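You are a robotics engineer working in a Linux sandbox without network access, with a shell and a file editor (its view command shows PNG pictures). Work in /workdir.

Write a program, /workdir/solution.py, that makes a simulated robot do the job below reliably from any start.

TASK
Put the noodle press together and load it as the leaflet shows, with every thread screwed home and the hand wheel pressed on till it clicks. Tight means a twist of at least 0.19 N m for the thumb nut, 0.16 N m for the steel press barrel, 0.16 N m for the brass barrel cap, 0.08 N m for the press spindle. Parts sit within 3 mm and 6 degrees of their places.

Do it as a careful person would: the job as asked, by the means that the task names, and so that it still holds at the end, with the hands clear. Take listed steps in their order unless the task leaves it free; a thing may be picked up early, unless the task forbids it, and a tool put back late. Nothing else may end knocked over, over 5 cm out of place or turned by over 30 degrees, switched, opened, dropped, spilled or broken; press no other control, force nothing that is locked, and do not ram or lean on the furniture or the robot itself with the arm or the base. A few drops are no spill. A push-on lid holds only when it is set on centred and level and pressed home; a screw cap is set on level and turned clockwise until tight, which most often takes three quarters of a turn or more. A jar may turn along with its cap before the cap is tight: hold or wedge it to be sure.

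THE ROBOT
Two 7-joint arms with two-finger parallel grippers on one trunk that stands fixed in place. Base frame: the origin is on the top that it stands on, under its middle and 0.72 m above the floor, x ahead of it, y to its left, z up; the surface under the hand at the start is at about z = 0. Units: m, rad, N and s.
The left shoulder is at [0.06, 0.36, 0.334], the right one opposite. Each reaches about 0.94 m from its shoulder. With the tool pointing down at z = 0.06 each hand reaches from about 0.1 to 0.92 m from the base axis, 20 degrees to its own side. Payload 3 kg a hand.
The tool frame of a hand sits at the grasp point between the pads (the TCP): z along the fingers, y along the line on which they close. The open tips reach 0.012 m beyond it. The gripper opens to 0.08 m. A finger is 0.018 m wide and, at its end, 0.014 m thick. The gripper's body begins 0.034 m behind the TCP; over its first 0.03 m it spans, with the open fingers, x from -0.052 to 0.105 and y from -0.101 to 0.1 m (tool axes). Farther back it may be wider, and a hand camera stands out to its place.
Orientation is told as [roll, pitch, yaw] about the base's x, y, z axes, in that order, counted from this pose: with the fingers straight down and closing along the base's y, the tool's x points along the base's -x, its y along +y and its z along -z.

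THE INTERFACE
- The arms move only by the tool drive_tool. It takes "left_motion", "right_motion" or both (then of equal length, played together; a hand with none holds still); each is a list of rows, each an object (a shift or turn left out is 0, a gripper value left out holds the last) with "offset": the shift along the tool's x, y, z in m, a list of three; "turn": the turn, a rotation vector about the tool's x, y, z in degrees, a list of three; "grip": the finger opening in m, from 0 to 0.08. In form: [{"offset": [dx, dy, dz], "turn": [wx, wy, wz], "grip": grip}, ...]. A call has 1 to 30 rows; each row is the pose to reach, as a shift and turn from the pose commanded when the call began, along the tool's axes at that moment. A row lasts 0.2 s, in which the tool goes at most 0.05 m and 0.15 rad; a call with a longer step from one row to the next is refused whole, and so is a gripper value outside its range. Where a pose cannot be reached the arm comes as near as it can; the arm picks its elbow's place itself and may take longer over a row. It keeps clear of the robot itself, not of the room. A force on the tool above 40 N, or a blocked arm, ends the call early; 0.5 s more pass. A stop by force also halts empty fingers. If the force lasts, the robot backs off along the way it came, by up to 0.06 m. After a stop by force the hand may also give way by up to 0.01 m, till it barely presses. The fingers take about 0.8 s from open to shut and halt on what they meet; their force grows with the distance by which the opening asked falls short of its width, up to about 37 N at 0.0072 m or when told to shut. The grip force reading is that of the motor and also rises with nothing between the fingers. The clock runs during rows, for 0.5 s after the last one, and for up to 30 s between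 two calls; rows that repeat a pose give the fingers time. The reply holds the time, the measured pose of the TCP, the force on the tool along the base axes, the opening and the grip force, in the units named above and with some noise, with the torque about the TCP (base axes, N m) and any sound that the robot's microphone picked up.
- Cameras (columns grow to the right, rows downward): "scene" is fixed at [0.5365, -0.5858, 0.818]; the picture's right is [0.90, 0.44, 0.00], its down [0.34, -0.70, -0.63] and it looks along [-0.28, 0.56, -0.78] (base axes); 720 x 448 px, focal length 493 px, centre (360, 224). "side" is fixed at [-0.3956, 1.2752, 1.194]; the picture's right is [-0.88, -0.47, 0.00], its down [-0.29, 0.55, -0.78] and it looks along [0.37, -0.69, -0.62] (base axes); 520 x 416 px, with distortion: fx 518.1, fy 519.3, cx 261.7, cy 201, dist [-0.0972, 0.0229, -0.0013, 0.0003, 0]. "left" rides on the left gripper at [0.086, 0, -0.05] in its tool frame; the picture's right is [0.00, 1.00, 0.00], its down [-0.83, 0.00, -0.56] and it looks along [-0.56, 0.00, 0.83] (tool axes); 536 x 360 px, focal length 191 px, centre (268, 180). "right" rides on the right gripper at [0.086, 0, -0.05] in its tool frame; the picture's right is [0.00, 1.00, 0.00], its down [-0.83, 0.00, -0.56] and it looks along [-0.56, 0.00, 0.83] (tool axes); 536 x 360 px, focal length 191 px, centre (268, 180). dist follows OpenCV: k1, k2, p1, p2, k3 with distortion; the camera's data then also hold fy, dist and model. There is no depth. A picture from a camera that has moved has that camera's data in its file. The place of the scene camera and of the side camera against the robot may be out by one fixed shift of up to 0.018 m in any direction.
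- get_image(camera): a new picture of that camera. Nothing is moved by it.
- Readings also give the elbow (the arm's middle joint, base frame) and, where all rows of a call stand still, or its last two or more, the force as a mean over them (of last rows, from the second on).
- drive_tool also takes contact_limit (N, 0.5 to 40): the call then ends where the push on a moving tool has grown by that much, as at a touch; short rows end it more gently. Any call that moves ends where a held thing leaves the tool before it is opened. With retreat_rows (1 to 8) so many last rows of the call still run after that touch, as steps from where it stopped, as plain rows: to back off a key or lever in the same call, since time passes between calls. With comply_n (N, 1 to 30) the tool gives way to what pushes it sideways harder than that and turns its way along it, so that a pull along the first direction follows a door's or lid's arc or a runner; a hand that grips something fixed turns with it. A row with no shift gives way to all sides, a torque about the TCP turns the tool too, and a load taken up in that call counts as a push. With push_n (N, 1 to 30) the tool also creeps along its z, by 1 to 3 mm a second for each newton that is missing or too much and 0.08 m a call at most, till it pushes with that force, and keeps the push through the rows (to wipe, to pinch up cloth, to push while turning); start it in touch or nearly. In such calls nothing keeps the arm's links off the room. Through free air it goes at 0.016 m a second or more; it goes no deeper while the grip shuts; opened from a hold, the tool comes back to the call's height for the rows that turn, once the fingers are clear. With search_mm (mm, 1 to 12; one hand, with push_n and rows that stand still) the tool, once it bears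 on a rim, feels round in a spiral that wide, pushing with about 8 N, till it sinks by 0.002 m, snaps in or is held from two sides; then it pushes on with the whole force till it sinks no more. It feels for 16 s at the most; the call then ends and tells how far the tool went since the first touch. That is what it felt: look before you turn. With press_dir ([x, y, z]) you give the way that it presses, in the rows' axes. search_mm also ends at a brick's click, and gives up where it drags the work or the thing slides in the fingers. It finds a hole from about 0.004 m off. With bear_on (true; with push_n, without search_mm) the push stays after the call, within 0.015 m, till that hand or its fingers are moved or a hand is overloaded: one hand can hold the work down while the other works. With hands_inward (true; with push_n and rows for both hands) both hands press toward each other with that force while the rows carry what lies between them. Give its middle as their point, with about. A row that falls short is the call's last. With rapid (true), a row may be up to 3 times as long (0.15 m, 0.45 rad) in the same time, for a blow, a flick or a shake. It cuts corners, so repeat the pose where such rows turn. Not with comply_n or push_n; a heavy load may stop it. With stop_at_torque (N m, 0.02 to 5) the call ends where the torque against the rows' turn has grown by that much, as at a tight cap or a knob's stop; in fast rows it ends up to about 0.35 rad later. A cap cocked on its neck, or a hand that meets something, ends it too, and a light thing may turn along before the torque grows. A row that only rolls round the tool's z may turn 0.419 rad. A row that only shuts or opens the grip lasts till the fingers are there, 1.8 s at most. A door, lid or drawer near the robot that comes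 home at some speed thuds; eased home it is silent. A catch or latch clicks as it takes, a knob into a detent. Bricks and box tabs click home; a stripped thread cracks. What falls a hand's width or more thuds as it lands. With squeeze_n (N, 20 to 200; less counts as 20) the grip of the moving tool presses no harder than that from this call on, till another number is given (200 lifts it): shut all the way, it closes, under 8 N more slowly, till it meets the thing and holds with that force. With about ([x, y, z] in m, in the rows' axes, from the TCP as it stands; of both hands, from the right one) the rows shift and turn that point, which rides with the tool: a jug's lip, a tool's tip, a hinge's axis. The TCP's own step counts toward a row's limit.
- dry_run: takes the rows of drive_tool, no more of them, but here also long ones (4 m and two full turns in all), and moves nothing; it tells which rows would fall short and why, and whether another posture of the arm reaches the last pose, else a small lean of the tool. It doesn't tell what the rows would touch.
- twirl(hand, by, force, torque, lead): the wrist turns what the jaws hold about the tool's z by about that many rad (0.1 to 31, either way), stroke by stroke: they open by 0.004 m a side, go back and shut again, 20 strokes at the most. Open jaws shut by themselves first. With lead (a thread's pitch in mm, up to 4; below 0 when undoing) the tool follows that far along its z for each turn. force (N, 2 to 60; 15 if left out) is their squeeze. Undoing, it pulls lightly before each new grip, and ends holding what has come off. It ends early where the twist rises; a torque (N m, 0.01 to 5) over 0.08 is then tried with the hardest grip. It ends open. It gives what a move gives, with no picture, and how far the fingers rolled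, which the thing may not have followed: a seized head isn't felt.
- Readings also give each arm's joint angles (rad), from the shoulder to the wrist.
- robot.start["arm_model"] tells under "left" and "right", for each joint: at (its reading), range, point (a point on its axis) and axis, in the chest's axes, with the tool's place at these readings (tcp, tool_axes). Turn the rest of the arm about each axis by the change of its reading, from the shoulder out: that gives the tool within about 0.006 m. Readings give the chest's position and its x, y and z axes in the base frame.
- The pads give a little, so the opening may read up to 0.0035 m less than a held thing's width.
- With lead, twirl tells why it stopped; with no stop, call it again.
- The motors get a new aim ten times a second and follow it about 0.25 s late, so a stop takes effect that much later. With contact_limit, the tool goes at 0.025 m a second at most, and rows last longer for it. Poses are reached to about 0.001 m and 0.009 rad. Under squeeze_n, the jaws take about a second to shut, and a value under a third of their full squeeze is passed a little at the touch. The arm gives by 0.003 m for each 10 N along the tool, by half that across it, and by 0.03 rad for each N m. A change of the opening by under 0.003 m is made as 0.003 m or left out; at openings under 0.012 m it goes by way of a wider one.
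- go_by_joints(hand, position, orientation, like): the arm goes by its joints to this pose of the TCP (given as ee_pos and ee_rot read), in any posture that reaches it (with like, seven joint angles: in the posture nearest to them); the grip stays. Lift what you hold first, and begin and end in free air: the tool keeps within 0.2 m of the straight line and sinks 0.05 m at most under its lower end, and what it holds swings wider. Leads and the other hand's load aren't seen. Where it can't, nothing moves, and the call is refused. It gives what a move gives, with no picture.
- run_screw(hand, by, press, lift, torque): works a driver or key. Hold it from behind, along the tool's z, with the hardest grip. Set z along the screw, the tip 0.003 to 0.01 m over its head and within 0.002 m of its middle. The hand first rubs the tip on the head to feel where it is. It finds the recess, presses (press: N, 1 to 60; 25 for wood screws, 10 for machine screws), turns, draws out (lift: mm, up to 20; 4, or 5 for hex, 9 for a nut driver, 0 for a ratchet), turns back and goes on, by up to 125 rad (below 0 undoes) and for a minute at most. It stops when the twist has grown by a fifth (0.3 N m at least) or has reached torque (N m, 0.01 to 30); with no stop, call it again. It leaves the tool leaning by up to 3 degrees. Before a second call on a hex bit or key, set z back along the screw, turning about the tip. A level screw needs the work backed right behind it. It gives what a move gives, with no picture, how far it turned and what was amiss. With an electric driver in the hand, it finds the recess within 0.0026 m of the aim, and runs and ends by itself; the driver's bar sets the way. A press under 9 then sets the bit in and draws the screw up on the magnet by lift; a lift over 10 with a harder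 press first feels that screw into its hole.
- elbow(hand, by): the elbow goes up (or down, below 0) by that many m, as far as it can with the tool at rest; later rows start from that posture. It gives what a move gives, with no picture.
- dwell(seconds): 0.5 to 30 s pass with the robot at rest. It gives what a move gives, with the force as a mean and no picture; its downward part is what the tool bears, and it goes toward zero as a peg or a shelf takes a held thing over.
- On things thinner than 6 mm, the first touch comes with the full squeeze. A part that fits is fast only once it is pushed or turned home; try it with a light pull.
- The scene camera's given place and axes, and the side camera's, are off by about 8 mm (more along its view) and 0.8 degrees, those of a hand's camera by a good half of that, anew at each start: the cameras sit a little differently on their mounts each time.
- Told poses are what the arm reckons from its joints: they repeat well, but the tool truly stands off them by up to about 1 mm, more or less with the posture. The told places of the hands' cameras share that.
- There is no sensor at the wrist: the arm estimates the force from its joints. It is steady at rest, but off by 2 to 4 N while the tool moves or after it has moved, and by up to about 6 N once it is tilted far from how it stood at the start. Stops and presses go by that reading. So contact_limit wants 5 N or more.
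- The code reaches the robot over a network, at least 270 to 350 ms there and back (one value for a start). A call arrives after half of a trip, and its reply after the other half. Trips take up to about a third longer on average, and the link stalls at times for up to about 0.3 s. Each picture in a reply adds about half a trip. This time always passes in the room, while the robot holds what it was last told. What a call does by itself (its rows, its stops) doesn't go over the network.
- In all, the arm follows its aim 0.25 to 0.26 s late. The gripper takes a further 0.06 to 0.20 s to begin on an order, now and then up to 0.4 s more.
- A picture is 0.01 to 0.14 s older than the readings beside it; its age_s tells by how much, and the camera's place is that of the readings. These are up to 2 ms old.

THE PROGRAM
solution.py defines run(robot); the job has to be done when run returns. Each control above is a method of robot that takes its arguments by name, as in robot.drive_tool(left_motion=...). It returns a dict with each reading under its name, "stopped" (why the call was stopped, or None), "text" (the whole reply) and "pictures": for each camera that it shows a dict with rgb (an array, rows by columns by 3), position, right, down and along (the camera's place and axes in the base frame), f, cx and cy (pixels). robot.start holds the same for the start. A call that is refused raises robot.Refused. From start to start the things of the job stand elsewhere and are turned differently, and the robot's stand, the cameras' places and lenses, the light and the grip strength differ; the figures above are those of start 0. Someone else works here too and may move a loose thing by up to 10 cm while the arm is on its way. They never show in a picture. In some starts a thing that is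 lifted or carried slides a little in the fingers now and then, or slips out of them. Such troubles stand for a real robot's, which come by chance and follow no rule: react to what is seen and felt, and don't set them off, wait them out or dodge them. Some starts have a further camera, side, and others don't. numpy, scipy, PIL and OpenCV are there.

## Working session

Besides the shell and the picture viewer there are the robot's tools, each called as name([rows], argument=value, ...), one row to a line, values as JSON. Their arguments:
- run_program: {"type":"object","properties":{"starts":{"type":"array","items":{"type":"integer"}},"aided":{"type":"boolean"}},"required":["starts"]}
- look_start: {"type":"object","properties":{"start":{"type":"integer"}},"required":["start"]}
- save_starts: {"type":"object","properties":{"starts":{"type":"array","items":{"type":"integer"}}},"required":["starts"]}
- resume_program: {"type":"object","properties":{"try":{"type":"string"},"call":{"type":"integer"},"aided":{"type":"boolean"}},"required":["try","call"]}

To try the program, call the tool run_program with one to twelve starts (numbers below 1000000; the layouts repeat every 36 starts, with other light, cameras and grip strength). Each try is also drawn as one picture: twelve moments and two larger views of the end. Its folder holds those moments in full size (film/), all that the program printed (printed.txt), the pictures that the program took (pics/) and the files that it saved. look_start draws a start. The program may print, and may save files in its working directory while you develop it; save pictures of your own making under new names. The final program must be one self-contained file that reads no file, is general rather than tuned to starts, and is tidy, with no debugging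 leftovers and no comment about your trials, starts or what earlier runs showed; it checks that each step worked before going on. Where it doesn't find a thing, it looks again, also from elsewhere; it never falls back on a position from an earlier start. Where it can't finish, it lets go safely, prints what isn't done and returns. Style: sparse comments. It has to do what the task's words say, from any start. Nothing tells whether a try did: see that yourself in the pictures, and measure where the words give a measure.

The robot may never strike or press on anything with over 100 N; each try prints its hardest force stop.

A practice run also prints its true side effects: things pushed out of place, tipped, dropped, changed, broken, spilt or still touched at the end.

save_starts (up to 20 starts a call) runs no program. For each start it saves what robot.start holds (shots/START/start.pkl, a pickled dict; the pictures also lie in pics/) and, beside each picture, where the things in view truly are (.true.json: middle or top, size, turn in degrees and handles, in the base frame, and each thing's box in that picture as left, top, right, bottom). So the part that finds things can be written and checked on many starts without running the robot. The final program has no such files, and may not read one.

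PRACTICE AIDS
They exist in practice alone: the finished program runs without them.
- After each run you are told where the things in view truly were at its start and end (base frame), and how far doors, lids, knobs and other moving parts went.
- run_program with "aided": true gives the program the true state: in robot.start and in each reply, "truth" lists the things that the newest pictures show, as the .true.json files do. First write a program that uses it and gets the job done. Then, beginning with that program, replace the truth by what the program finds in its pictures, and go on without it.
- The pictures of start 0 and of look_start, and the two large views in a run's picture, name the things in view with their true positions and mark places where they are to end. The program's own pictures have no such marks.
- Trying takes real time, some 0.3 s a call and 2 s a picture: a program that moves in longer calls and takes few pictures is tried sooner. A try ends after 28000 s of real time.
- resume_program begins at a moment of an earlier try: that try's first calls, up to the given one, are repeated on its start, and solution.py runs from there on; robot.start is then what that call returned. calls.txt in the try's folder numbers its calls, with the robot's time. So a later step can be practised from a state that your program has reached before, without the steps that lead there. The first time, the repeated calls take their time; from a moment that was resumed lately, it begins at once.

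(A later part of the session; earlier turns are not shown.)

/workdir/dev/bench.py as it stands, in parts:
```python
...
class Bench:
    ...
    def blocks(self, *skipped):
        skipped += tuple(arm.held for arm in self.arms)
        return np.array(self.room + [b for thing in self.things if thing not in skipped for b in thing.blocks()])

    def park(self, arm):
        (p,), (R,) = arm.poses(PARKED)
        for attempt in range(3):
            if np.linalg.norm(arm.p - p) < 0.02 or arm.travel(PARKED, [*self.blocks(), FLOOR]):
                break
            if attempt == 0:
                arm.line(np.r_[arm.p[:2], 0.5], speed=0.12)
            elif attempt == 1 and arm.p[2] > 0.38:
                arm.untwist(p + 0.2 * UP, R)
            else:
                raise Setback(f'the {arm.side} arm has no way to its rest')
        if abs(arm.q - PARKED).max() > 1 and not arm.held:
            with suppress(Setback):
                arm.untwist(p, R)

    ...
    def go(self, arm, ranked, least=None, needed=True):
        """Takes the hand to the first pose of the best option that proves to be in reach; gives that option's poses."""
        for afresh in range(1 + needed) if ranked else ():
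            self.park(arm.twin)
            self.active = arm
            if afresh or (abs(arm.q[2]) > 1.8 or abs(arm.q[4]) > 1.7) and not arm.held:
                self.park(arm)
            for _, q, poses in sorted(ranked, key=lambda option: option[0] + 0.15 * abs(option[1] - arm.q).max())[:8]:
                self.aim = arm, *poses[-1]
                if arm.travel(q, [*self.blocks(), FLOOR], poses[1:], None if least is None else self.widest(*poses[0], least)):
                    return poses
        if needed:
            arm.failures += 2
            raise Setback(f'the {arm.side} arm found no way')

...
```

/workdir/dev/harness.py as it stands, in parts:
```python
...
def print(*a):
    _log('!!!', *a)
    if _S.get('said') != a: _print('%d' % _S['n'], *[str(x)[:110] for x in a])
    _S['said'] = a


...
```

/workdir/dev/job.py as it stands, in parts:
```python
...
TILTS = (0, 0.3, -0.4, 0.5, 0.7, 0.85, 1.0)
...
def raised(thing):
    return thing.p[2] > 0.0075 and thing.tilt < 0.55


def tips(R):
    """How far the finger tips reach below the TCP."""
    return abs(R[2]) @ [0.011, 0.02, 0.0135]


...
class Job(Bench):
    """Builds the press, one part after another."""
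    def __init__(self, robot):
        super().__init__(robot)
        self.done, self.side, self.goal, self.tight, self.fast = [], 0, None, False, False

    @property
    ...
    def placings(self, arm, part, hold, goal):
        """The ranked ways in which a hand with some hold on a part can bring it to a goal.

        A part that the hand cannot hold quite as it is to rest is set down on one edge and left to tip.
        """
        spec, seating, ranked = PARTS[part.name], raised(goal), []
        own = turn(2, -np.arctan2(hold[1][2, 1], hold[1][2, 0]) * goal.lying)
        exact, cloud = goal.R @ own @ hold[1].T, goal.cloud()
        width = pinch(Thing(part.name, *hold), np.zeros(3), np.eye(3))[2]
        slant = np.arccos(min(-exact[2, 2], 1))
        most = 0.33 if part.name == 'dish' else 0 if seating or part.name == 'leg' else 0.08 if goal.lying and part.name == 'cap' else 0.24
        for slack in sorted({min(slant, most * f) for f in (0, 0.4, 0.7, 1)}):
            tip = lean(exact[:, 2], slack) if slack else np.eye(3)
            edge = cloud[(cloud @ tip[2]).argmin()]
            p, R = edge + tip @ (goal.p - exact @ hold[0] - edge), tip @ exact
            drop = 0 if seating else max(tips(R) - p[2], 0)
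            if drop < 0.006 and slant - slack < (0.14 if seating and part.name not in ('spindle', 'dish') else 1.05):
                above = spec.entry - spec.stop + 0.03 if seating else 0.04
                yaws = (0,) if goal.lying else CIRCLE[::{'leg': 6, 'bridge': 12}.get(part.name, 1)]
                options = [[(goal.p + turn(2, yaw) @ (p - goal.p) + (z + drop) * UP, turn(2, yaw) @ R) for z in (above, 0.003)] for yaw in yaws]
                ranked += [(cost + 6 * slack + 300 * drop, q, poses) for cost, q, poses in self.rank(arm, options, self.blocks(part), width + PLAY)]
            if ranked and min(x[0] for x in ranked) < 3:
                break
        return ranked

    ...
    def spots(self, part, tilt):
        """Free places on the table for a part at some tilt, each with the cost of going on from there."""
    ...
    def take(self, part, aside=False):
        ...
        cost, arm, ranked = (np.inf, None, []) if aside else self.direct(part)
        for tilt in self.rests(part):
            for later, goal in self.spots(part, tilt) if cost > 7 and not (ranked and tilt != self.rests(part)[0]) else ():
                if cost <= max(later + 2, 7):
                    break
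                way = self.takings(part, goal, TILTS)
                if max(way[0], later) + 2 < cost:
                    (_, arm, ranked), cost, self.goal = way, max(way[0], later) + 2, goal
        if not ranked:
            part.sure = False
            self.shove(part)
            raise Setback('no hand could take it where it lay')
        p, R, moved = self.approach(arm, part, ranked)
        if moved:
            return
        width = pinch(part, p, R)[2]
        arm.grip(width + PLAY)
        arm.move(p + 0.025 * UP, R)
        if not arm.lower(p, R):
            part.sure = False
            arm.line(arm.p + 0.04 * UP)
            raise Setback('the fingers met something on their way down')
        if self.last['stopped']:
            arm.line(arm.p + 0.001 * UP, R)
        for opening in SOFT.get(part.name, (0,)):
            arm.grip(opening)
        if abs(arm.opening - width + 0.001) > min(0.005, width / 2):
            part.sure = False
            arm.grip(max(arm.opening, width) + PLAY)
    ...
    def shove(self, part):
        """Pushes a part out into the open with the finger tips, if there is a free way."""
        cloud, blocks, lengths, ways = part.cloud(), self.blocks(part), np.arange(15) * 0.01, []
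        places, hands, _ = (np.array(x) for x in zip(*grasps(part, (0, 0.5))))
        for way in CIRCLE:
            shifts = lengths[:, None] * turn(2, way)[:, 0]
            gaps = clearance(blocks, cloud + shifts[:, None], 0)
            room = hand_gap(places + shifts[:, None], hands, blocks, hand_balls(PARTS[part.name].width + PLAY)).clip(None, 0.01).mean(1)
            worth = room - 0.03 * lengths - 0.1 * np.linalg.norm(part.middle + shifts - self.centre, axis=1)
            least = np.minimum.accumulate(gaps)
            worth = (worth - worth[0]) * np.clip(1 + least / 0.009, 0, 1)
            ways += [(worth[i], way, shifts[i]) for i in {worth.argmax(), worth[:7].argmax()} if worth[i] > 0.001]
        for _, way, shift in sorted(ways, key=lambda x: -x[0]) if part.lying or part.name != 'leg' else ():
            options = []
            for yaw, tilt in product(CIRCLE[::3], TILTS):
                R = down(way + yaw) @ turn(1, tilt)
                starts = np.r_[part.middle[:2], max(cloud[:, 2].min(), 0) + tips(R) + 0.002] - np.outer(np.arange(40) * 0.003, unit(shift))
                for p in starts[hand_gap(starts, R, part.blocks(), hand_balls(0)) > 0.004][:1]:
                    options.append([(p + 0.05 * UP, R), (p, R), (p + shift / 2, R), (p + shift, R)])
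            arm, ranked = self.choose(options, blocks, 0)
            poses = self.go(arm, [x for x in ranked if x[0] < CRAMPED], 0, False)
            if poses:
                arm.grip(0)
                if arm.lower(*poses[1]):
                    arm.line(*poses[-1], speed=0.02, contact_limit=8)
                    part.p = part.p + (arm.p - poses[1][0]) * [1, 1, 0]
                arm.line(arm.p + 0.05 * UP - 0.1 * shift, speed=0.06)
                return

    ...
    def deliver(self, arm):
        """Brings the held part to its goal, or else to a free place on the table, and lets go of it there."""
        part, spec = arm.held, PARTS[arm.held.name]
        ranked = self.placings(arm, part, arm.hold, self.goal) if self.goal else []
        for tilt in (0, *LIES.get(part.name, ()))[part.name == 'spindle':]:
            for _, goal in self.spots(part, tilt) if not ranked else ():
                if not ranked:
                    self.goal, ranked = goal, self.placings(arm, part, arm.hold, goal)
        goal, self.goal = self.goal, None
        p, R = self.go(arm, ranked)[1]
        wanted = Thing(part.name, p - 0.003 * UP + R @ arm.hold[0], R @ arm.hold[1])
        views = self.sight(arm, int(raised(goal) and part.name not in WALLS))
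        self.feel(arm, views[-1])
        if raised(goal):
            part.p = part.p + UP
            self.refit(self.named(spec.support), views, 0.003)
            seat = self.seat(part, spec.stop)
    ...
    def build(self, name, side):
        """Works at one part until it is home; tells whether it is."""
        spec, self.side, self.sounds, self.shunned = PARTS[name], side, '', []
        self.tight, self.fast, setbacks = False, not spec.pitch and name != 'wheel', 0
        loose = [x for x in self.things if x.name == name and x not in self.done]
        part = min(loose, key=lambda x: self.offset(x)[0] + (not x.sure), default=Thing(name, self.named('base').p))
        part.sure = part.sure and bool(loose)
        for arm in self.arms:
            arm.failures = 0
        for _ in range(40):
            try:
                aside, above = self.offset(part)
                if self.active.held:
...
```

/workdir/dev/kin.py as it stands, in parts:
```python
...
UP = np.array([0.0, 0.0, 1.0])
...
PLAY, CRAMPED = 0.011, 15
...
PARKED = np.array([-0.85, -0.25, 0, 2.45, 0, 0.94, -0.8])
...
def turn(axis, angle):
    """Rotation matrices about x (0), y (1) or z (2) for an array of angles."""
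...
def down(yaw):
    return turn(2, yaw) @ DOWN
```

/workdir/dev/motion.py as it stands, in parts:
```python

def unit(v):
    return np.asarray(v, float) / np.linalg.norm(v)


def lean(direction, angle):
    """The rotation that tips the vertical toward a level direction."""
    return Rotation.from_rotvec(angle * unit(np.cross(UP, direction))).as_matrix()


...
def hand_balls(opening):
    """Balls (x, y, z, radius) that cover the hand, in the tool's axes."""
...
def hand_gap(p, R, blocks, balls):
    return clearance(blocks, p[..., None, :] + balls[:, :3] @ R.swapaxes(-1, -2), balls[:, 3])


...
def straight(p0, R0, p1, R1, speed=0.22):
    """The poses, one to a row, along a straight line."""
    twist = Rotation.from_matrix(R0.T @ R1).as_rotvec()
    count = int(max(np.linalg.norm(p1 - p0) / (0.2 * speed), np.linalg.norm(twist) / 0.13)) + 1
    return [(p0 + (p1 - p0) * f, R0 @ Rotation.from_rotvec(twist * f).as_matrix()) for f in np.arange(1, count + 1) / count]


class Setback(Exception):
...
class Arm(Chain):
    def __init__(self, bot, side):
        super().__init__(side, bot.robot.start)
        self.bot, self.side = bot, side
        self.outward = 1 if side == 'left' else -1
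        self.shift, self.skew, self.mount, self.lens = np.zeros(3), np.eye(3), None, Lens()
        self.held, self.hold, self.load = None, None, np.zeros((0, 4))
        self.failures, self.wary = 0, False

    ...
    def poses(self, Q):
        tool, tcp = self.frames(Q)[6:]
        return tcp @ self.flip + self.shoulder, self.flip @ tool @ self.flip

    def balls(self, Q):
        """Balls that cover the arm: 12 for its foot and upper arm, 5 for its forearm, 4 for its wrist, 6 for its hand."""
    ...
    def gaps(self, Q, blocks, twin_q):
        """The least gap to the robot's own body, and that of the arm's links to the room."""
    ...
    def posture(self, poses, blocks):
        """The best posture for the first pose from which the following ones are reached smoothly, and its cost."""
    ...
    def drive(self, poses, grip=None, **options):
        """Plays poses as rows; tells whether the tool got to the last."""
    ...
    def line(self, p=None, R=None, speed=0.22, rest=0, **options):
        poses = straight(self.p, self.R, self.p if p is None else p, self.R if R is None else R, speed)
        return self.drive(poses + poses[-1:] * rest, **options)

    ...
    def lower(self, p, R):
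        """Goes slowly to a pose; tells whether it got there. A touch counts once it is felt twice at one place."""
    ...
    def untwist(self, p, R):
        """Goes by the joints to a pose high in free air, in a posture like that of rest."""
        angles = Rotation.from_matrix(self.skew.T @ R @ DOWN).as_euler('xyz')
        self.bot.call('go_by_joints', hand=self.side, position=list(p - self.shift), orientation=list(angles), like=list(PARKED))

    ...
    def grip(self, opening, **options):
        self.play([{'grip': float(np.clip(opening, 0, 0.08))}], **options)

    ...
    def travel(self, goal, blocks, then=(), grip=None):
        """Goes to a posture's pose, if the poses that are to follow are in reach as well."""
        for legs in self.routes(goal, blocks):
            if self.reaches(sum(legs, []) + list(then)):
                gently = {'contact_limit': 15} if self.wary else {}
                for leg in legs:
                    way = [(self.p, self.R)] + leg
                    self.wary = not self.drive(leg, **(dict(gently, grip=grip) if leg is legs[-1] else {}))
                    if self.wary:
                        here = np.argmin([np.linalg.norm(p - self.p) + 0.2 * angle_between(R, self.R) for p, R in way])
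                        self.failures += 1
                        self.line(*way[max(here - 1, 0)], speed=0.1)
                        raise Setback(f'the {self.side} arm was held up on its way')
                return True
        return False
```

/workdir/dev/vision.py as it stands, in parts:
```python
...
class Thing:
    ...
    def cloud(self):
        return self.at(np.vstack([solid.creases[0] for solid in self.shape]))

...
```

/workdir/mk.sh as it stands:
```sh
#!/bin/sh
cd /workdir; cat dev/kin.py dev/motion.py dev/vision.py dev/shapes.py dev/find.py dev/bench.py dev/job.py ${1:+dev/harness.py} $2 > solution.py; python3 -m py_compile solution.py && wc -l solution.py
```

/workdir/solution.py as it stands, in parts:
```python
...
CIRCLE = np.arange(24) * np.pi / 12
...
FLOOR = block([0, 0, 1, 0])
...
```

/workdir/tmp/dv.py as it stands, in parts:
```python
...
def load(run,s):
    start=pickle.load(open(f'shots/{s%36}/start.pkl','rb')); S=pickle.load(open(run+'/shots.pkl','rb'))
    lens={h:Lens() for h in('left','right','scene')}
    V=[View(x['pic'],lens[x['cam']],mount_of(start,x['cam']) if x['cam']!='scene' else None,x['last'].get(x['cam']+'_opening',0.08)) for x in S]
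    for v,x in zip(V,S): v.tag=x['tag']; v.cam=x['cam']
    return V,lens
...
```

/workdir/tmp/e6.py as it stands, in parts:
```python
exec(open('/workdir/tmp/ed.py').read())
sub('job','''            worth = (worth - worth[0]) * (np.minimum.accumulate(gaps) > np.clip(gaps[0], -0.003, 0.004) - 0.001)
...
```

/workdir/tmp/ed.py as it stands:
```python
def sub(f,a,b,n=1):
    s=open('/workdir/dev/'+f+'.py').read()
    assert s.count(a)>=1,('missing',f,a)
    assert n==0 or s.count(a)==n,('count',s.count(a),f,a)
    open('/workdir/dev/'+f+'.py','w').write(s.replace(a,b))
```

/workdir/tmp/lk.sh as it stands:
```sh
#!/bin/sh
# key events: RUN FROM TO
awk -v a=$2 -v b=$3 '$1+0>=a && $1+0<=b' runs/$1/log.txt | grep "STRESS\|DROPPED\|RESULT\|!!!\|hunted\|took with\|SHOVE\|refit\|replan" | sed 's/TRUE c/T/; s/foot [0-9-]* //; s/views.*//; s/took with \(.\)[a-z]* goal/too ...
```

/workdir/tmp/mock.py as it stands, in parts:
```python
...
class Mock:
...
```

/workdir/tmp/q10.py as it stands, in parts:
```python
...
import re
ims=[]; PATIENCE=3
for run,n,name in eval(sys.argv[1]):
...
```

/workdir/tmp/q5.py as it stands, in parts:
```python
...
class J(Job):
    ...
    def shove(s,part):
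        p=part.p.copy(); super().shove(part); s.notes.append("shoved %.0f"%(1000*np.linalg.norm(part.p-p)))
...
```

```bash
cd /workdir && python3 - <<'E'
exec(open('/workdir/tmp/ed.py').read())
sub('job', """            for _, goal in self.spots(part, tilt) if not ranked else ():
                if not ranked:
                    self.goal, ranked = goal, self.placings(arm, part, arm.hold, goal)
""", """            if not ranked:
                ways = [(later, goal, self.placings(arm, part, arm.hold, goal)) for later, goal in self.spots(part, tilt)]
                _, self.goal, ranked = min(ways, key=lambda x: x[0] + min([y[0] for y in x[2]], default=np.inf), default=(0, None, []))
""")
sub('bench', """                    return poses
        if needed:""", """                    return poses
                self.shunned += [self.aim] * 2
        if needed:""")
sub('job', """            least = np.minimum.accumulate(gaps)
""", """            least = np.minimum.accumulate(gaps) - min(gaps[0], 0)
""")
sub('job', """        if not ranked:
            part.sure = False
            self.shove(part)
            raise""", """        if not ranked or self.misses > 1 and not raised(part):
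            part.sure, self.misses = False, 0
            self.shove(part)
            raise""")
sub('job', """        if not arm.lower(p, R):
            part.sure = False
            arm.line(arm.p + 0.04 * UP)""", """        if not arm.lower(p, R) and not (part.lying and arm.p[2] - tips(R) < part.middle[2] - 0.005):
            part.sure, self.misses = False, self.misses + 1
            arm.line(arm.p + 0.04 * UP)""")
sub('job', """            part.sure = False
            arm.grip(max(arm.opening, width) + PLAY)""", """            part.sure, self.misses = False, self.misses + 1
            arm.grip(max(arm.opening, width) + PLAY)""")
sub('job', """        self.done, self.side, self.goal, self.tight, self.fast = [], 0, None, False, False
""", """        self.done, self.side, self.goal, self.tight, self.fast, self.misses = [], 0, None, False, False, 0
""")
sub('job', """        self.tight, self.fast, setbacks = False, not spec.pitch and name != 'wheel', 0
""", """        self.tight, self.fast, self.misses, setbacks = False, not spec.pitch and name != 'wheel', 0, 0
""")
E
export OMP_NUM_THREADS=1; python3 -W error::RuntimeWarning tmp/q5.py "[41]" 2>&1 | tail -12 &
python3 tmp/q10.py "[('029_start49',291,'nut'),('029_start48',818,'barrel'),('029_start53',424,'dough')]" 2>&1 | tail -5; wait
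```

```text
  File "<string>", line 481, in build
  File "/workdir/tmp/q5.py", line 29, in take
    super().take(part,**k); s.notes.append(s.active.side[0]);
    ~~~~~~~~~~~~^^^^^^^^^^
  File "<string>", line 193, in take
  File "/workdir/tmp/q5.py", line 33, in takings
    r=super().takings(*a); s.lastcost=r[0]; return r
  File "<string>", line 146, in takings
  File "<string>", line 121, in placings
  File "<string>", line 9, in lean
  File "<string>", line 4, in unit
RuntimeWarning: invalid value encountered in divide
029_start49 291 nut BAD cpu 62 shoved 0 [d take it where it lay] shoved 0 [d take it where it lay] shoved 0 [d take it where it lay] shoved 0 [d take it where it lay]
029_start48 818 barrel BAD cpu 19 shoved 0 [d take it where it lay] shoved 0 [d take it where it lay] shoved 0 [d take it where it lay] shoved 0 [d take it where it lay]
029_start53 424 dough OK cpu 7 r relay dough 90 r relay dough 0 r
```

```bash
cd /workdir && python3 - <<'E'
exec(open('/workdir/tmp/ed.py').read())
sub('motion', "return np.asarray(v, float) / np.linalg.norm(v)", "return np.asarray(v, float) / (np.linalg.norm(v) + 1e-12)") if 'def unit' in open('dev/motion.py').read() else sub('kin', "return np.asarray(v, float) / np.linalg.norm(v)", "return np.asarray(v, float) / (np.linalg.norm(v) + 1e-12)")
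sub('job', "tip = lean(exact[:, 2], slack) if slack else np.eye(3)", "tip = lean(exact[:, 2], slack)")
E
sed -e 's/^ims=\[\]; PATIENCE=3/ims=[]; PATIENCE=0\n_ch=Bench.choose\ndef ch(s,o,b,op):\n    r=_ch(s,o,b,op); builtins.print("  choose",len(o),(o[0][-1][0]-o[0][1][0]) if o else None,[round(x[0],1) for x in r[1][:3]], "gaps",np.round(1000*np.sort([hand_gap(np.array([p for p,_ in x]),x[0][1],b,hand_balls(0)).min() for x in o])[::-1][:4])); return r\nBench.choose=ch/' tmp/q10.py > tmp/q10b.py; export OMP_NUM_THREADS=1; python3 tmp/q10b.py "[('029_start48',818,'barrel'),('029_start49',291,'nut')]" 2>&1 | tail -45
```

```text
  choose 23 [-0.055  0.095  0.   ] [] gaps [-34. -39. -40. -41.]
  choose 24 [-0.068  0.018  0.   ] [] gaps [-57. -69. -76. -79.]
  choose 24 [-0.052  0.03   0.   ] [] gaps [-56. -60. -65. -72.]
  choose 24 [-0.058  0.016  0.   ] [] gaps [-57. -69. -76. -79.]
  choose 24 [-0.06  0.    0.  ] [] gaps [-63. -75. -87. -90.]
  choose 24 [-0.061 -0.035  0.   ] [] gaps [-62. -68. -69. -71.]
  choose 24 [-0.058 -0.016  0.   ] [] gaps [-64. -76. -77. -78.]
  choose 24 [-0.042  0.042  0.   ] [] gaps [-49. -56. -59. -60.]
  choose 24 [-0.052 -0.03   0.   ] [] gaps [-62. -68. -69. -71.]
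  choose 24 [-0.064 -0.064  0.   ] [] gaps [-59. -60. -65. -67.]
  choose 24 [-0.031  0.116  0.   ] [] gaps [-24. -25. -25. -26.]
  choose 23 [-0.03   0.052  0.   ] [] gaps [-34. -40. -40. -42.]
  choose 24 [-0.042 -0.042  0.   ] [] gaps [-59. -60. -65. -67.]
  choose 24 [-0.055 -0.095  0.   ] [] gaps [-45. -51. -56. -61.]
  choose 24 [-0.034 -0.126  0.   ] [] gaps [-34. -37. -38. -38.]
  choose 24 [-0.03  -0.052  0.   ] [] gaps [-45. -51. -56. -61.]
  choose 24 [-0.016  0.058  0.   ] [] gaps [-24. -25. -25. -26.]
  choose 24 [ 0.   -0.14  0.  ] [] gaps [ -8.  -8. -10. -11.]
  choose 24 [-0.016 -0.058  0.   ] [] gaps [-34. -37. -38. -38.]
  choose 23 [0.   0.14 0.  ] [] gaps [ -7.  -8. -10. -10.]
  choose 23 [0.   0.06 0.  ] [] gaps [ -7.  -7.  -9. -10.]
029_start48 818 barrel BAD cpu 7 shoved 0 [d take it where it lay]
  choose 55 [ 0.058 -0.016  0.   ] [] gaps [-16. -16. -16. -16.]
  choose 55 [ 0.052 -0.03   0.   ] [] gaps [-16. -16. -16. -16.]
  choose 55 [0.057 0.057 0.   ] [] gaps [-8. -8. -9. -9.]
  choose 55 [0.05 0.   0.  ] [] gaps [-10. -11. -12. -12.]
  choose 55 [ 0.035 -0.035  0.   ] [] gaps [-16. -16. -16. -16.]
  choose 55 [0.052 0.03  0.   ] [] gaps [-8. -8. -9. -9.]
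  choose 55 [ 0.025 -0.043  0.   ] [] gaps [-16. -16. -16. -16.]
  choose 55 [0.058 0.016 0.   ] [] gaps [ -8.  -9. -10. -10.]
  choose 55 [ 0.016 -0.058  0.   ] [] gaps [-16. -16. -16. -16.]
  choose 55 [ 0.   -0.06  0.  ] [] gaps [-16. -16. -16. -16.]
  choose 55 [-0.016 -0.058  0.   ] [] gaps [-16. -16. -16. -16.]
  choose 55 [-0.035 -0.061  0.   ] [] gaps [-11. -11. -11. -12.]
  choose 55 [-0.03  -0.052  0.   ] [] gaps [-11. -12. -12. -12.]
  choose 55 [0.042 0.042 0.   ] [] gaps [-8. -8. -9. -9.]
  choose 55 [-0.049 -0.049  0.   ] [] gaps [-8. -8. -9. -9.]
  choose 55 [-0.042 -0.042  0.   ] [] gaps [-8. -8. -9. -9.]
  choose 55 [-0.078 -0.045  0.   ] [] gaps [-8. -8. -9. -9.]
  choose 55 [0.05  0.087 0.   ] [] gaps [-10. -10. -11. -11.]
  choose 55 [-0.052 -0.03   0.   ] [] gaps [-8. -8. -8. -9.]
  choose 55 [-0.077 -0.021  0.   ] [] gaps [ -9.  -9. -10. -10.]
  choose 55 [0.03  0.052 0.   ] [] gaps [-11. -11. -12. -12.]
  choose 55 [-0.058 -0.016  0.   ] [] gaps [-8. -8. -9. -9.]
029_start49 291 nut BAD cpu 19 shoved 0 [d take it where it lay]
```

```bash
cd /workdir && python3 - <<'E'
exec(open('/workdir/tmp/ed.py').read())
sub('job', """        for _, way, shift in sorted(ways, key=lambda x: -x[0]) if part.lying or part.name != 'leg' else ():
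            options = []
            for yaw, tilt in product(CIRCLE[::3], TILTS):
                R = down(way + yaw) @ turn(1, tilt)
                starts = np.r_[part.middle[:2], max(cloud[:, 2].min(), 0) + tips(R) + 0.002] - np.outer(np.arange(40) * 0.003, unit(shift))
""", """        ways = sorted(ways, key=lambda x: -x[0]) if part.lying or part.name != 'leg' else []
        for aside, (_, way, shift) in product((0, -0.3, 0.3), ways):
            options, across = [], turn(2, way)[:, 1]
            point = part.middle + aside * np.ptp(cloud @ across) * across
            for yaw, tilt in product(CIRCLE[::3], TILTS):
                R = down(way + yaw) @ turn(1, tilt)
                starts = np.r_[point[:2], max(cloud[:, 2].min(), 0) + tips(R) + 0.002] - np.outer(np.arange(40) * 0.003, unit(shift))
""")
E
export OMP_NUM_THREADS=1; python3 tmp/q10.py "[('029_start48',818,'barrel')]" tmp/b.png 2>&1 | tail -45 & python3 tmp/q10.py "[('029_start49',291,'nut')]" 2>&1 | tail -45; wait
```

```text
029_start48 818 barrel BAD cpu 20 shoved 140 [d take it where it lay] r relay barrel 98 [has no way to its rest] [has no way to its rest] [has no way to its rest]
029_start49 291 nut BAD cpu 86 shoved 0 [d take it where it lay] shoved 0 [d take it where it lay] shoved 0 [d take it where it lay] shoved 0 [d take it where it lay]
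```

```bash
cd /workdir && export OMP_NUM_THREADS=1; sed -e 's/^ims=\[\]; PATIENCE=3/ims=[]; PATIENCE=1\n_tr=Arm.travel\ndef tr(a,goal,blocks,then=(),grip=None):\n    p0,q0=a.p,a.q; r=_tr(a,goal,blocks,then,grip); builtins.print(a.side[0],r,p0,q0,"->",a.poses(goal)[0][0],goal,a.q if r else ("routes",len(list(a.routes(goal,blocks))),[(h,round(a.sweep_gap(q,q,blocks)*1000)) for h,q in a.lifted(a.q,a.p,a.R)])); return r\nArm.travel=tr\nnp.set_printoptions(precision=2)/' tmp/q10.py > tmp/q10c.py;  python3 tmp/q10c.py "[('029_start48',818,'barrel')]" 2>&1 | tail -16 | cut -c1-260; cat tmp/mock.py
```

```text
r True [ 0.48 -0.37  0.37] [-0.01 -0.42 -0.    2.4   0.    1.15 -0.01] -> [ 0.36 -0.7   0.29] [-0.85 -0.25  0.    2.45  0.    0.94 -0.8 ] [-0.85 -0.25 -0.    2.45 -0.    0.94 -0.8 ]
l True [0.55 0.18 0.37] [ 0.36 -0.12  0.    2.1   0.    1.15  0.36] -> [0.36 0.7  0.29] [-0.85 -0.25  0.    2.45  0.    0.94 -0.8 ] [-0.85 -0.25 -0.    2.45 -0.    0.94 -0.8 ]
r True [ 0.36 -0.7   0.29] [-0.85 -0.25 -0.    2.45 -0.    0.94 -0.8 ] -> [ 0.47 -0.23  0.07] [ 1.47  0.49 -0.96  2.69  0.02  0.07  1.35] [ 1.08  0.33 -0.75  2.62 -0.91  0.18  2.05]
r True [ 0.47 -0.36  0.07] [ 1.07  0.46 -1.08  2.71 -1.02 -0.11  1.9 ] -> [ 0.5  -0.41  0.07] [-0.13  0.25  0.01  2.54  1.03  0.45 -2.28] [-0.13  0.25  0.01  2.54  1.03  0.45 -2.28]
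r True [ 0.5  -0.41  0.07] [-0.12  0.27  0.    2.53  1.05  0.45 -2.3 ] -> [ 0.32 -0.36  0.07] [ 0.01  0.13  0.46  3.    1.44 -0.21 -0.2 ] [ 0.22  0.11  0.26  3.02  1.35 -0.19 -0.1 ]
r False [ 0.31 -0.35  0.05] [-0.34  0.23  0.77  3.04  1.2  -0.33  0.  ] -> [ 0.31 -0.35  0.07] [-0.21  0.2  -0.01  2.68  0.47  1.07  0.15] ('routes', 0, [(0, 11)])
r False [ 0.31 -0.35  0.05] [-0.34  0.23  0.77  3.04  1.2  -0.33  0.  ] -> [ 0.31 -0.35  0.07] [-0.18  0.11  0.    2.77  0.48  0.92  0.18] ('routes', 0, [(0, 11)])
r False [ 0.31 -0.35  0.05] [-0.34  0.23  0.77  3.04  1.2  -0.33  0.  ] -> [ 0.36 -0.7   0.29] [-0.85 -0.25  0.    2.45  0.    0.94 -0.8 ] ('routes', 0, [(0, 11)])
r False [ 0.31 -0.35  0.05] [-0.34  0.23  0.77  3.04  1.2  -0.33  0.  ] -> [ 0.36 -0.7   0.29] [-0.85 -0.25  0.    2.45  0.    0.94 -0.8 ] ('routes', 0, [(0, 11)])
029_start48 818 barrel BAD cpu 16 shoved 140 [d take it where it lay] r relay barrel 98 [has no way to its rest]
# kinematic stand-in robot for offline smoke tests
import copy
class Mock:
    class Refused(Exception): pass
    def __init__(s,start):
        s.start=start; s.r={k:v for k,v in start.items() if k!='pictures'}; s.ch={h:Chain(h,start) for h in('left','right')}; s.r['text']=''; s.r['stopped']=None; s.rows=0
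    def pose(s,h): return np.array(s.r[h+'_ee_pos']),Rotation.from_euler('xyz',s.r[h+'_ee_rot']).as_matrix()@DOWN
    def follow(s,h,rows,check):
        p0,R0=s.pose(h); q=np.array(s.r[h+'_joint angles']); pp,RR=p0,R0; out=None
        for row in rows:
            p=p0+R0@np.array(row.get('offset',[0,0,0.])); R=R0@Rotation.from_rotvec(row.get('turn',[0,0,0]),degrees=True).as_matrix()
            if check: assert np.linalg.norm(p-pp)<=0.05 and angle_between(R,RR)<=(0.419 if np.linalg.norm(p-pp)<1e-9 and R[:,2]@RR[:,2]>0.99999 else 0.15),(np.linalg.norm(p-pp),angle_between(R,RR))
            if np.linalg.norm(p-pp)>1e-6 or angle_between(R,RR)>1e-5:
                Q=s.ch[h].solve(p,R)
                if not len(Q): return out,False
                c=np.linalg.norm((Q-q)*[.3,1,.3,1,1,1,1],axis=1)+0.6*(abs(Q[:,2])+0.5*abs(Q[:,4])); 
                if abs(Q[c.argmin()]-q)[3:].max()>1.0: return out,False
                q=Q[c.argmin()]
            pp,RR=p,R; out=p,R,q
        return out,True
    def dry_run(s,left_motion=None,right_motion=None):
        h='left' if left_motion else 'right'
        return dict(text='every row is in reach' if s.follow(h,left_motion or right_motion,False)[1] else 'short')
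    def drive_tool(s,left_motion=None,right_motion=None,**k):
        h='left' if left_motion else 'right'; rows=left_motion or right_motion; assert len(rows)<=30
        out,ok=s.follow(h,rows,True); s.r=dict(s.r); s.r['t']+=0.2*len(rows)+0.85
        if out: s.r[h+'_ee_pos']=out[0]; s.r[h+'_ee_rot']=Rotation.from_matrix(out[1]@DOWN).as_euler('xyz'); s.r[h+'_joint angles']=out[2]
        if 'grip' in rows[-1]: s.r[h+'_opening']=max(rows[-1]['grip'],0.024)
        s.r['text']='' if ok else 'mock fell short'
        return s.r
    def twirl(s,**k): return dict(s.r,stopped='torque')
    def get_image(s,camera):
        pic=dict(s.start['pictures'][camera]); p,R=s.pose(camera); R0=Rotation.from_euler('xyz',s.start[camera+'_ee_rot']).as_matrix()@DOWN
        pic['position']=p+R@R0.T@(np.array(pic['position'])-s.start[camera+'_ee_pos'])
        for k in('right','down','along'): pic[k]=R@R0.T@np.array(pic[k])
        pic['rgb']=pic['rgb']*0+100
        return dict(pictures={camera:pic})
```

```bash
cd /workdir && python3 - <<'E'
exec(open('/workdir/tmp/ed.py').read())
sub('motion', """                gently = {'contact_limit': 15} if self.wary else {}
""", """                gently, start = {'contact_limit': 15} if self.wary else {}, (self.p, self.R)
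""")
sub('motion', """                        raise Setback(f'the {self.side} arm was held up on its way')
                return True
        return False
""", """                        raise Setback(f'the {self.side} arm was held up on its way')
                self.trail.append(sum(legs, [start]))
                return True
        return False

    def retrace(self, blocks):
        \"\"\"Goes back the way of the last travel, if that is still free.\"\"\"
        if not self.trail:
            return False
        *way, end = self.trail.pop()
        way = straight(self.p, self.R, *end) + way[::-1]
        gaps = hand_gap(*(np.array(x) for x in zip(*way)), blocks, np.vstack([hand_balls(self.opening), self.load]))
        return gaps.min() > min(gaps[0], 0) - 0.001 and self.drive(way, contact_limit=15)
""")
sub('motion', "self.failures, self.wary = 0, False", "self.failures, self.wary, self.trail = 0, False, []")
sub('bench', """        for attempt in range(3):
            if np.linalg.norm(arm.p - p) < 0.02 or arm.travel(PARKED, [*self.blocks(), FLOOR]):
                break
            if attempt == 0:
                arm.line(np.r_[arm.p[:2], 0.5], speed=0.12)
            elif attempt == 1 and arm.p[2] > 0.38:
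                arm.untwist(p + 0.2 * UP, R)
            else:
                raise Setback(f'the {arm.side} arm has no way to its rest')
""", """        for attempt in range(6):
            if np.linalg.norm(arm.p - p) < 0.02 or arm.travel(PARKED, [*self.blocks(), FLOOR]):
                break
            if attempt == 0:
                arm.line(np.r_[arm.p[:2], 0.5], speed=0.12)
            elif attempt == 1 and arm.p[2] > 0.38:
                arm.untwist(p + 0.2 * UP, R)
            elif attempt == 5 or not arm.retrace(self.blocks()):
                raise Setback(f'the {arm.side} arm has no way to its rest')
        arm.trail = []
""")
E
export OMP_NUM_THREADS=1; python3 tmp/q10.py "[('029_start48',818,'barrel')]" tmp/b.png 2>&1 | tail -45 & python3 tmp/q5.py "[41]" v 2>&1 | tail -30 | cut -c1-300; wait
```

```text
029_start48 818 barrel OK cpu 15 shoved 140 [d take it where it lay] r relay barrel 98 r relay barrel 0 r
41 5 BAD cpu 37 sim 1515 calls 608 pics 157 l r l r relay bridge 0 l l relay nut 0 r l r relay die 0 l r r relay barrel 0 l r relay dough 0 l r relay piston 0 l r relay cap 0 l r [spindle: the left arm found no way] [spindle: the left arm found no way] FAILED spindle
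```

```bash
cd /workdir && tmp/lk.sh 029_start41 100 420 130 | head -30; grep -v "^ *miss" runs/029_start41/log.txt | awk '$1>=268 && $1<=296' | sed 's/F \[[^]]*\]//' | cut -c1-220 | head -24
```

```text
132  refit 1.13 dish p[ 240.5 -256.2 0.4] yaw 0.0 tilt 0.0 T[ 240. -257. 11.] yaw 34.0 tilt 0
138  took l -> dish p[ 315.4 -400.8 10. ] yaw 90.1 tilt 0.0 hold [ 0.6 -28.4 41.5]
144  refit 0.23 base p[ 316.8 -398.4 -0. ] yaw 90.3 tilt 0.0
154  refit 0.91 base p[ 316.7 -398.4 0.2] yaw 90.1 tilt 0.0
154  refit 1.11 dish p[ 316.8 -398.4 10.2] yaw -59.7 tilt 0.1 T[ 316. -399. 21.] yaw -26.0 tilt 0
166  refit 1.01 leg p[ 372. -228.4 4.5] yaw 113.6 tilt 0.0 T[ 372. -228. 48.] yaw -67.0 tilt 0
172  took r -> leg p[ 316.8 -466.4 10.2] yaw 90.1 tilt 0.0 hold [-0.2 0. 56.9]
179  refit 1.16 base p[ 314.7 -400.8 -0.7] yaw 90.2 tilt 0.0
189  refit 1.04 base p[ 315. -400.4 -0.7] yaw 90.2 tilt 0.0
189  refit 1.10 leg p[ 315.3 -468.8 9.5] yaw 89.5 tilt 0.5 T[ 315. -468. 53.] yaw -90.0 tilt 0
202  refit 1.03 leg p[ 353.5 -180.7 5.4] yaw 113.2 tilt 0.0 T[ 353. -182. 48.] yaw -67.0 tilt 0
208  took l -> leg p[ 314.8 -332.4 9.3] yaw 90.2 tilt 0.0 hold [ 0.4 0. 57.4]
215  refit 1.20 base p[ 316.9 -398.8 0.2] yaw 90.4 tilt 0.0
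225  refit 1.09 base p[ 316.6 -398.9 0.1] yaw 90.0 tilt 0.0
225  refit 0.84 leg p[ 316.8 -331.5 10.1] yaw 91.5 tilt 0.6 T[ 315. -332. 53.] yaw -90.0 tilt 0
237  refit 1.16 bridge p[ 425.1 -440.8 0.3] yaw 80.2 tilt 0.0 T[ 425. -440. 10.] yaw 80.0 tilt 0
243  took r -> bridge p[ 220. -118.9 0. ] yaw 120.0 tilt 0.0 hold [-7.8 -0.2 24.6]
258  refit 1.22 bridge p[ 219.8 -118.9 0.1] yaw 120.6 tilt 0.0 T[ 220. -118. 10.] yaw 120.0 tilt 0
270  refit 1.19 bridge p[ 220.4 -117.6 1.5] yaw 120.4 tilt 0.0 T[ 220. -118. 10.] yaw 120.0 tilt 0
276  took l -> bridge p[ 316.6 -398.9 74.1] yaw 90.0 tilt 0.0 hold [ 0.7 -0.2 23.7]
291  !!! bridge: the left arm found no way
308  refit 1.24 bridge p[ 220.2 -119.8 1.2] yaw -60.2 tilt 0.0 T[ 220. -121. 10.] yaw -60.0 tilt 0
315  refit 1.22 bridge p[ 220.2 -119.8 1.3] yaw -60.2 tilt 0.0 T[ 220. -121. 10.] yaw -60.0 tilt 0
321  took l -> bridge p[ 316.6 -398.9 74.1] yaw 90.0 tilt 0.0 hold [ 0.9 -0.2 23.3]
344  !!! bridge: the left arm found no way
361  refit 1.24 bridge p[ 220.1 -119.2 1.6] yaw -60.0 tilt 0.0 T[ 220. -120. 10.] yaw -60.0 tilt 0
368  refit 1.24 bridge p[ 220.1 -119.4 1.7] yaw -59.9 tilt 0.0 T[ 220. -120. 10.] yaw -60.0 tilt 0
374  took l -> bridge p[ 316.6 -398.9 74.1] yaw 90.0 tilt 0.0 hold [ 1. -0.1 23.3]
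387  !!! bridge: the left arm found no way
404  refit 1.22 bridge p[ 220.7 -120.6 1.2] yaw -59.7 tilt 0.0 T[ 220. -121. 10.] yaw -60.0 tilt 0
 268  438.7    roll l [ 219.8 -120.    73.2] [ -0.   0. 121.]  open 79.9 0N q   
 269  441.3    sight l [ 219.8 -120.    73.3] [ -0.   0. 121.]  open 79.9 0N q   
 270  442.5 refit 1.19 bridge p[ 220.4 -117.6    1.5] yaw 120.4 tilt 0.0 TRUE c[ 220. -118.   10.] foot 0 yaw 120.0 tilt 0 views [48, 49]
 271  442.5    grip l [ 219.8 -120.    73.2] [ -0.   0. 121.]  open 62.0 0N q   
 272  444.7    take l [ 219.5 -118.3   49.7] [ -0.   0. 121.]  open 62.0 0N q   
 273  445.9    take l [ 219.3 -118.3   25.3] [ -0.   0. 120.]  open 62.0 0N q  {'contact_limit': 9} 
 274  448.4    grip l [ 219.4 -118.2   25.3] [ -0.   0. 120.]  open 50.8 33N q   
 275  450.2    take l [ 219.9 -117.8   70. ] [ -0.   0. 120.]  open 50.8 32N q   
 276  451.8 feel 1.05 moved [ 0.3 -0.2  0. ] [ 0.   0.  -0.1] bridge p[ 221.1 -118.    46.8] yaw 120.5 tilt 0.1 TRUE c[ 220. -118.   55.] foot 45 yaw 120.0 tilt 0 view 50
 276  451.8 took with left goal bridge p[ 316.6 -398.9   74.1] yaw 90.0 tilt 0.0 TRUE c[ 220. -118.    hold [ 0.7 -0.2 23.7]
 276  451.8 DELIVER left
 277  451.8   dry left hand would fall short: row 16, 17, 18, 19, 20, 21, 22, 23, 24, 25, 26, 27, 28, 29 (row 16: the arm would meet the other arm; short by 0.005 m and 0.052 rad; no clear posture reaches the last pose f
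 278  451.8   dry left hand would fall short: row 28, 29, 30 (row 28: the arm would meet the other arm; short by 0.026 m and 0.017 rad; no clear posture reaches the last pose from here; it does with the tool turned by [-
 279  451.8   dry left hand would fall short: row 28, 29, 30 (row 28: the arm would meet the other arm; short by 0.01 m and 0.0 rad; no clear posture reaches the last pose from here; it does with the tool turned by [-0.5
 280  451.8   dry left hand would fall short: row 15, 16, 17, 18, 19, 20, 21, 22, 23, 24, 25, 26, 27, 28 (row 15: the arm would meet the other arm; short by 0.006 m and 0.052 rad; no clear posture reaches the last pose f
 281  451.8   dry left hand would fall short: row 28, 29, 30 (row 28: the arm would meet the other arm; short by 0.026 m and 0.017 rad; no clear posture reaches the last pose from here; it does with the tool turned by [-
 282  451.8   dry left hand would fall short: row 15, 16, 17, 18, 19, 20, 21, 22, 23, 24, 25, 26, 27, 28 (row 15: the arm would meet the other arm; short by 0.006 m and 0.052 rad; no clear posture reaches the last pose f
 283  451.8   dry left hand would fall short: row 26, 27, 28, 29, 30 (row 26: the arm would meet the other arm; short by 0.024 m and 0.017 rad; no clear posture reaches the last pose from here; it does with the tool turn
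 285  451.8    travel l [ 219.6 -118.   149.5] [ -0.   0. 120.]  open 50.8 32N q [ 0.2  0.3  1.   2.4 -0.5  0.6 -2.6]  
 286  458.0    travel l [534.2 282.5 229.4] [   0.    0. -114.]  open 50.8 32N q [-0.4 -0.1  0.5  2.4  0.   0.8 -1.9]  
 287  463.1    travel l [354.4 695.6 292.1] [ 0. -0.  3.]  open 50.8 32N q [-0.9 -0.3  0.1  2.5  0.   0.9 -0.8]  
 288  468.0   dry left hand would fall short: row 27, 28, 29, 30 (row 27: the arm would meet the other arm; short by 0.01 m and 0.017 rad; no clear posture reaches the last pose from here; it does with the tool turned by
 289  468.0   dry left hand would fall short: row 27, 28, 29, 30 (row 27: the arm would meet the other arm; short by 0.006 m and 0.0 rad; no clear posture reaches the last pose from here; it does with the tool turned by 
 290  468.0   dry left hand would fall short: row 27, 28, 29, 30 (row 27: the arm would meet the other arm; short by 0.01 m and 0.017 rad; no clear posture reaches the last pose from here; it does with the tool turned by
```

```bash
cd /workdir && grep "^ *2[78][0-9] .*dry" runs/029_start41/log.txt | sed 's/.*would fall short://' | cut -c1-250 | sed -n '2p;3p;7p'; cat > tmp/z3.py <<'E'
import os,sys,time,pickle; os.chdir('/workdir')
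for f in ('kin','motion','vision','shapes','find','bench','job'): exec(open(f'dev/{f}.py').read())
exec(open('tmp/mock.py').read())
np.set_printoptions(precision=2,suppress=True,linewidth=200)
r=Mock(pickle.load(open('shots/5/start.pkl','rb'))); job=Job(r); L,Rr=job.arms
print(L.shoulder,Rr.shoulder)
def info(q,tq=PARKED):
    c,ra=L.balls(q); o,ro=Rr.balls(tq); d=np.linalg.norm(c[0][:,None]-o[0][None],axis=-1)-ra[:,None]-ro
    i,j=np.unravel_index(d.argmin(),d.shape); return '%.0f'%(d.min()*1000),int(i),int(j),c[0][i],o[0][j]
for z in (0.1,0.15,0.2):
  for yaw in (90,-90,0,180):
    q,c=L.posture([(np.array([.3166,-.399,z]),down(np.radians(yaw)))],[])
    print(z,yaw,q,'%.1f'%c,info(q) if q is not None else '')
print(info(np.array([1.1,1.0,0.4,0.9,-0.4,1.3,0.6])), L.poses(np.array([1.1,1.0,0.4,0.9,-0.4,1.3,0.6]))[0])
print(info(np.array([0.9,1.3,1.0,0.9,-1.0,1.3,0.3])))
E
python3 tmp/z3.py; grep -h "other arm" runs/02[5-9]*/log.txt | sed 's/.*dry//' | cut -c1-20 | sort | uniq -c | sort -rn | head -5; grep -c "other arm" runs/02[5-9]*/log.txt | grep -v ":0"
```

```text
 row 28, 29, 30 (row 28: the arm would meet the other arm; short by 0.026 m and 0.017 rad; no clear posture reaches the last pose from here; it does with the tool turned by [-0.524, 0.0, 0.0] rad about the base axes)
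 row 28, 29, 30 (row 28: the arm would meet the other arm; short by 0.01 m and 0.0 rad; no clear posture reaches the last pose from here; it does with the tool turned by [-0.524, 0.0, 0.0] rad about the base axes)
 row 26, 27, 28, 29, 30 (row 26: the arm would meet the other arm; short by 0.024 m and 0.017 rad; no clear posture reaches the last pose from here; it does with the tool turned by [-0.524, 0.0, 0.0] rad about the base axes)
[0.06 0.36 0.33] [ 0.06 -0.36  0.33]
0.1 90 [ 1.    1.31  0.67  0.68 -0.67  1.29 -3.3 ] 2.0 ('69', 16, 8, array([ 0.29, -0.26,  0.32]), array([ 0.11, -0.31,  0.33]))
0.1 -90 [ 1.06  1.27  0.48  0.7  -0.48  1.25 -0.2 ] 1.7 ('63', 16, 8, array([ 0.29, -0.26,  0.33]), array([ 0.11, -0.31,  0.33]))
0.1 0 [ 1.09  1.25  0.39  0.7  -0.39  1.24  1.35] 1.8 ('60', 16, 8, array([ 0.29, -0.26,  0.33]), array([ 0.11, -0.31,  0.33]))
0.1 180 [ 1.1   1.24  0.36  0.71 -0.36  1.23 -1.8 ] 1.8 ('58', 16, 8, array([ 0.28, -0.26,  0.33]), array([ 0.11, -0.31,  0.33]))
0.15 90 [ 1.06  1.19  0.46  0.7  -0.44  1.31 -3.35] 1.9 ('65', 16, 8, array([ 0.29, -0.26,  0.37]), array([ 0.11, -0.31,  0.33]))
0.15 -90 [ 1.12  1.16  0.29  0.71 -0.28  1.29 -0.25] 1.6 ('60', 16, 8, array([ 0.28, -0.26,  0.37]), array([ 0.11, -0.31,  0.33]))
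0.15 0 [ 1.08  1.18  0.41  0.71 -0.39  1.31  1.35] 1.6 ('63', 16, 8, array([ 0.29, -0.26,  0.37]), array([ 0.11, -0.31,  0.33]))
0.15 180 [ 1.09  1.17  0.38  0.71 -0.36  1.3  -1.8 ] 1.6 ('62', 16, 8, array([ 0.28, -0.26,  0.37]), array([ 0.11, -0.31,  0.33]))
0.2 90 [ 1.13  1.14  0.31  0.62 -0.28  1.4  -3.4 ] 1.9 ('73', 16, 8, array([ 0.28, -0.26,  0.42]), array([ 0.11, -0.31,  0.33]))
0.2 -90 [ 1.24  1.12 -0.    0.63  0.    1.39 -0.33] 1.1 ('64', 16, 8, array([ 0.27, -0.26,  0.42]), array([ 0.11, -0.31,  0.33]))
0.2 0 [ 1.24  1.12  0.    0.63 -0.    1.39  1.24] 1.1 ('64', 16, 8, array([ 0.27, -0.26,  0.42]), array([ 0.11, -0.31,  0.33]))
0.2 180 [ 1.24  1.12 -0.    0.63  0.    1.39 -1.9 ] 1.1 ('64', 16, 8, array([ 0.27, -0.26,  0.42]), array([ 0.11, -0.31,  0.33]))
('45', 17, 8, array([ 0.26, -0.31,  0.41]), array([ 0.11, -0.31,  0.33])) [[ 0.28 -0.4   0.2 ]]
('12', 17, 8, array([ 0.24, -0.32,  0.33]), array([ 0.11, -0.31,  0.33]))
    153  left hand would fal
     14  right hand would fa
      1  723 1514.5    _newd
      1  124  207.1    trave
runs/025_start13/log.txt:1
runs/025_start18/log.txt:1
runs/027_start42/log.txt:3
runs/027_start58/log.txt:14
runs/028_start38/log.txt:52
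runs/029_start41/log.txt:95
runs/029_start49/log.txt:2
runs/029_start51/log.txt:1
```

```bash
cd /workdir && grep "travel r" runs/029_start41/log.txt | awk '$1<290' | sed 's/F \[[^]]*\]//' | tail -3 | cut -c1-150; grep "travel l" runs/029_start41/log.txt | awk '$1>138 && $1<215' | sed 's/F \[[^]]*\]//' | cut -c1-150;  grep "travel r" runs/029_start49/log.txt | awk '$1<124' | sed 's/F \[[^]]*\]//' | tail -1 | cut -c1-150
```

```text
 245  394.4    travel r [ 220.7 -118.5   89.9] [-0. 17. 30.]  open 50.4 30N q [ 0.1 -0.1  0.9  2.9  0.3  0.6  0.2]  
 246  399.3    travel r [ 220.  -118.    65.3] [ 0. 17. 30.]  open 50.4 31N q [0.1 0.1 0.8 2.9 0.1 0.5 0.3]  
 260  416.8    travel r [ 354.9 -698.3  291.1] [ 0.  0. -3.]  open 79.9 0N q [-0.9 -0.2  0.1  2.5  0.   0.9 -0.8]  
 140  212.0    travel l [ 240.7 -212.2  149.1] [-27.  -0.  -0.]  open 4.9 32N q [0.8 0.4 0.5 2.3 0.1 0.  1.1]  
 141  214.7    travel l [ 353.7 -379.9  118.2] [-27.  -0. -60.]  open 4.9 32N q [ 0.8  1.2  0.6  0.9 -0.1  1.1  0. ]  
 142  217.9    travel l [ 354.  -380.1   66.8] [-27.  -0. -60.]  open 4.9 32N q [ 0.8  1.3  0.6  0.9 -0.1  1.1  0. ]  
 156  235.4    travel l [307.7 -29.7 328.6] [  0.  -0. -61.]  open 30.0 0N q [ 0.4 -0.3  0.6  2.4  0.2  1.  -0.2]  
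 157  241.2    travel l [416.8 650.6 327.6] [ 0.  0. -3.]  open 30.0 0N q [-0.4 -0.3 -0.3  2.4 -0.1  1.  -0.7]  
 158  246.2    travel l [365.5 705.3 327.2] [ 0. -0.  3.]  open 30.0 0N q [-0.5 -0.3 -0.3  2.4 -0.1  1.  -0.7]  
 159  248.4    travel l [355.  697.4 294.4] [ 0. -0.  3.]  open 30.0 0N q [-0.5 -0.3 -0.4  2.5 -0.1  0.9 -0.7]  
 194  305.4    travel l [355.  697.3 320.1] [ 0. -0.  3.]  open 30.0 0N q [-0.5 -0.3 -0.3  2.4 -0.1  1.  -0.7]  
 195  307.2    travel l [546.5  46.6 237.8] [   0.    0. -115.]  open 30.0 0N q [ 0.3  0.2  0.3  2.1 -0.1  0.9 -1.4]  
 196  312.2    travel l [ 351.  -182.8  191.4] [   0.    0. -158.]  open 30.0 0N q [ 0.6  0.4  0.5  1.9 -0.3  0.8 -1.5]  
 197  314.9    travel l [ 352.3 -182.   112.1] [   0.    0. -158.]  open 79.8 0N q [ 0.6  0.6  0.5  2.  -0.4  0.7 -1.4]  
 210  331.6    travel l [ 314.1 -332.6  116.5] [   0.   -0. -180.]  open 14.0 32N q [ 0.8  1.   0.6  1.3 -0.6  1.  -1.6]  
 100  170.2    travel r [ 357.4 -696.3  294.7] [-0.  0. -3.]  open 80.0 0N q [-0.3 -0.3 -0.5  2.4 -0.2  1.  -0.6]  
```

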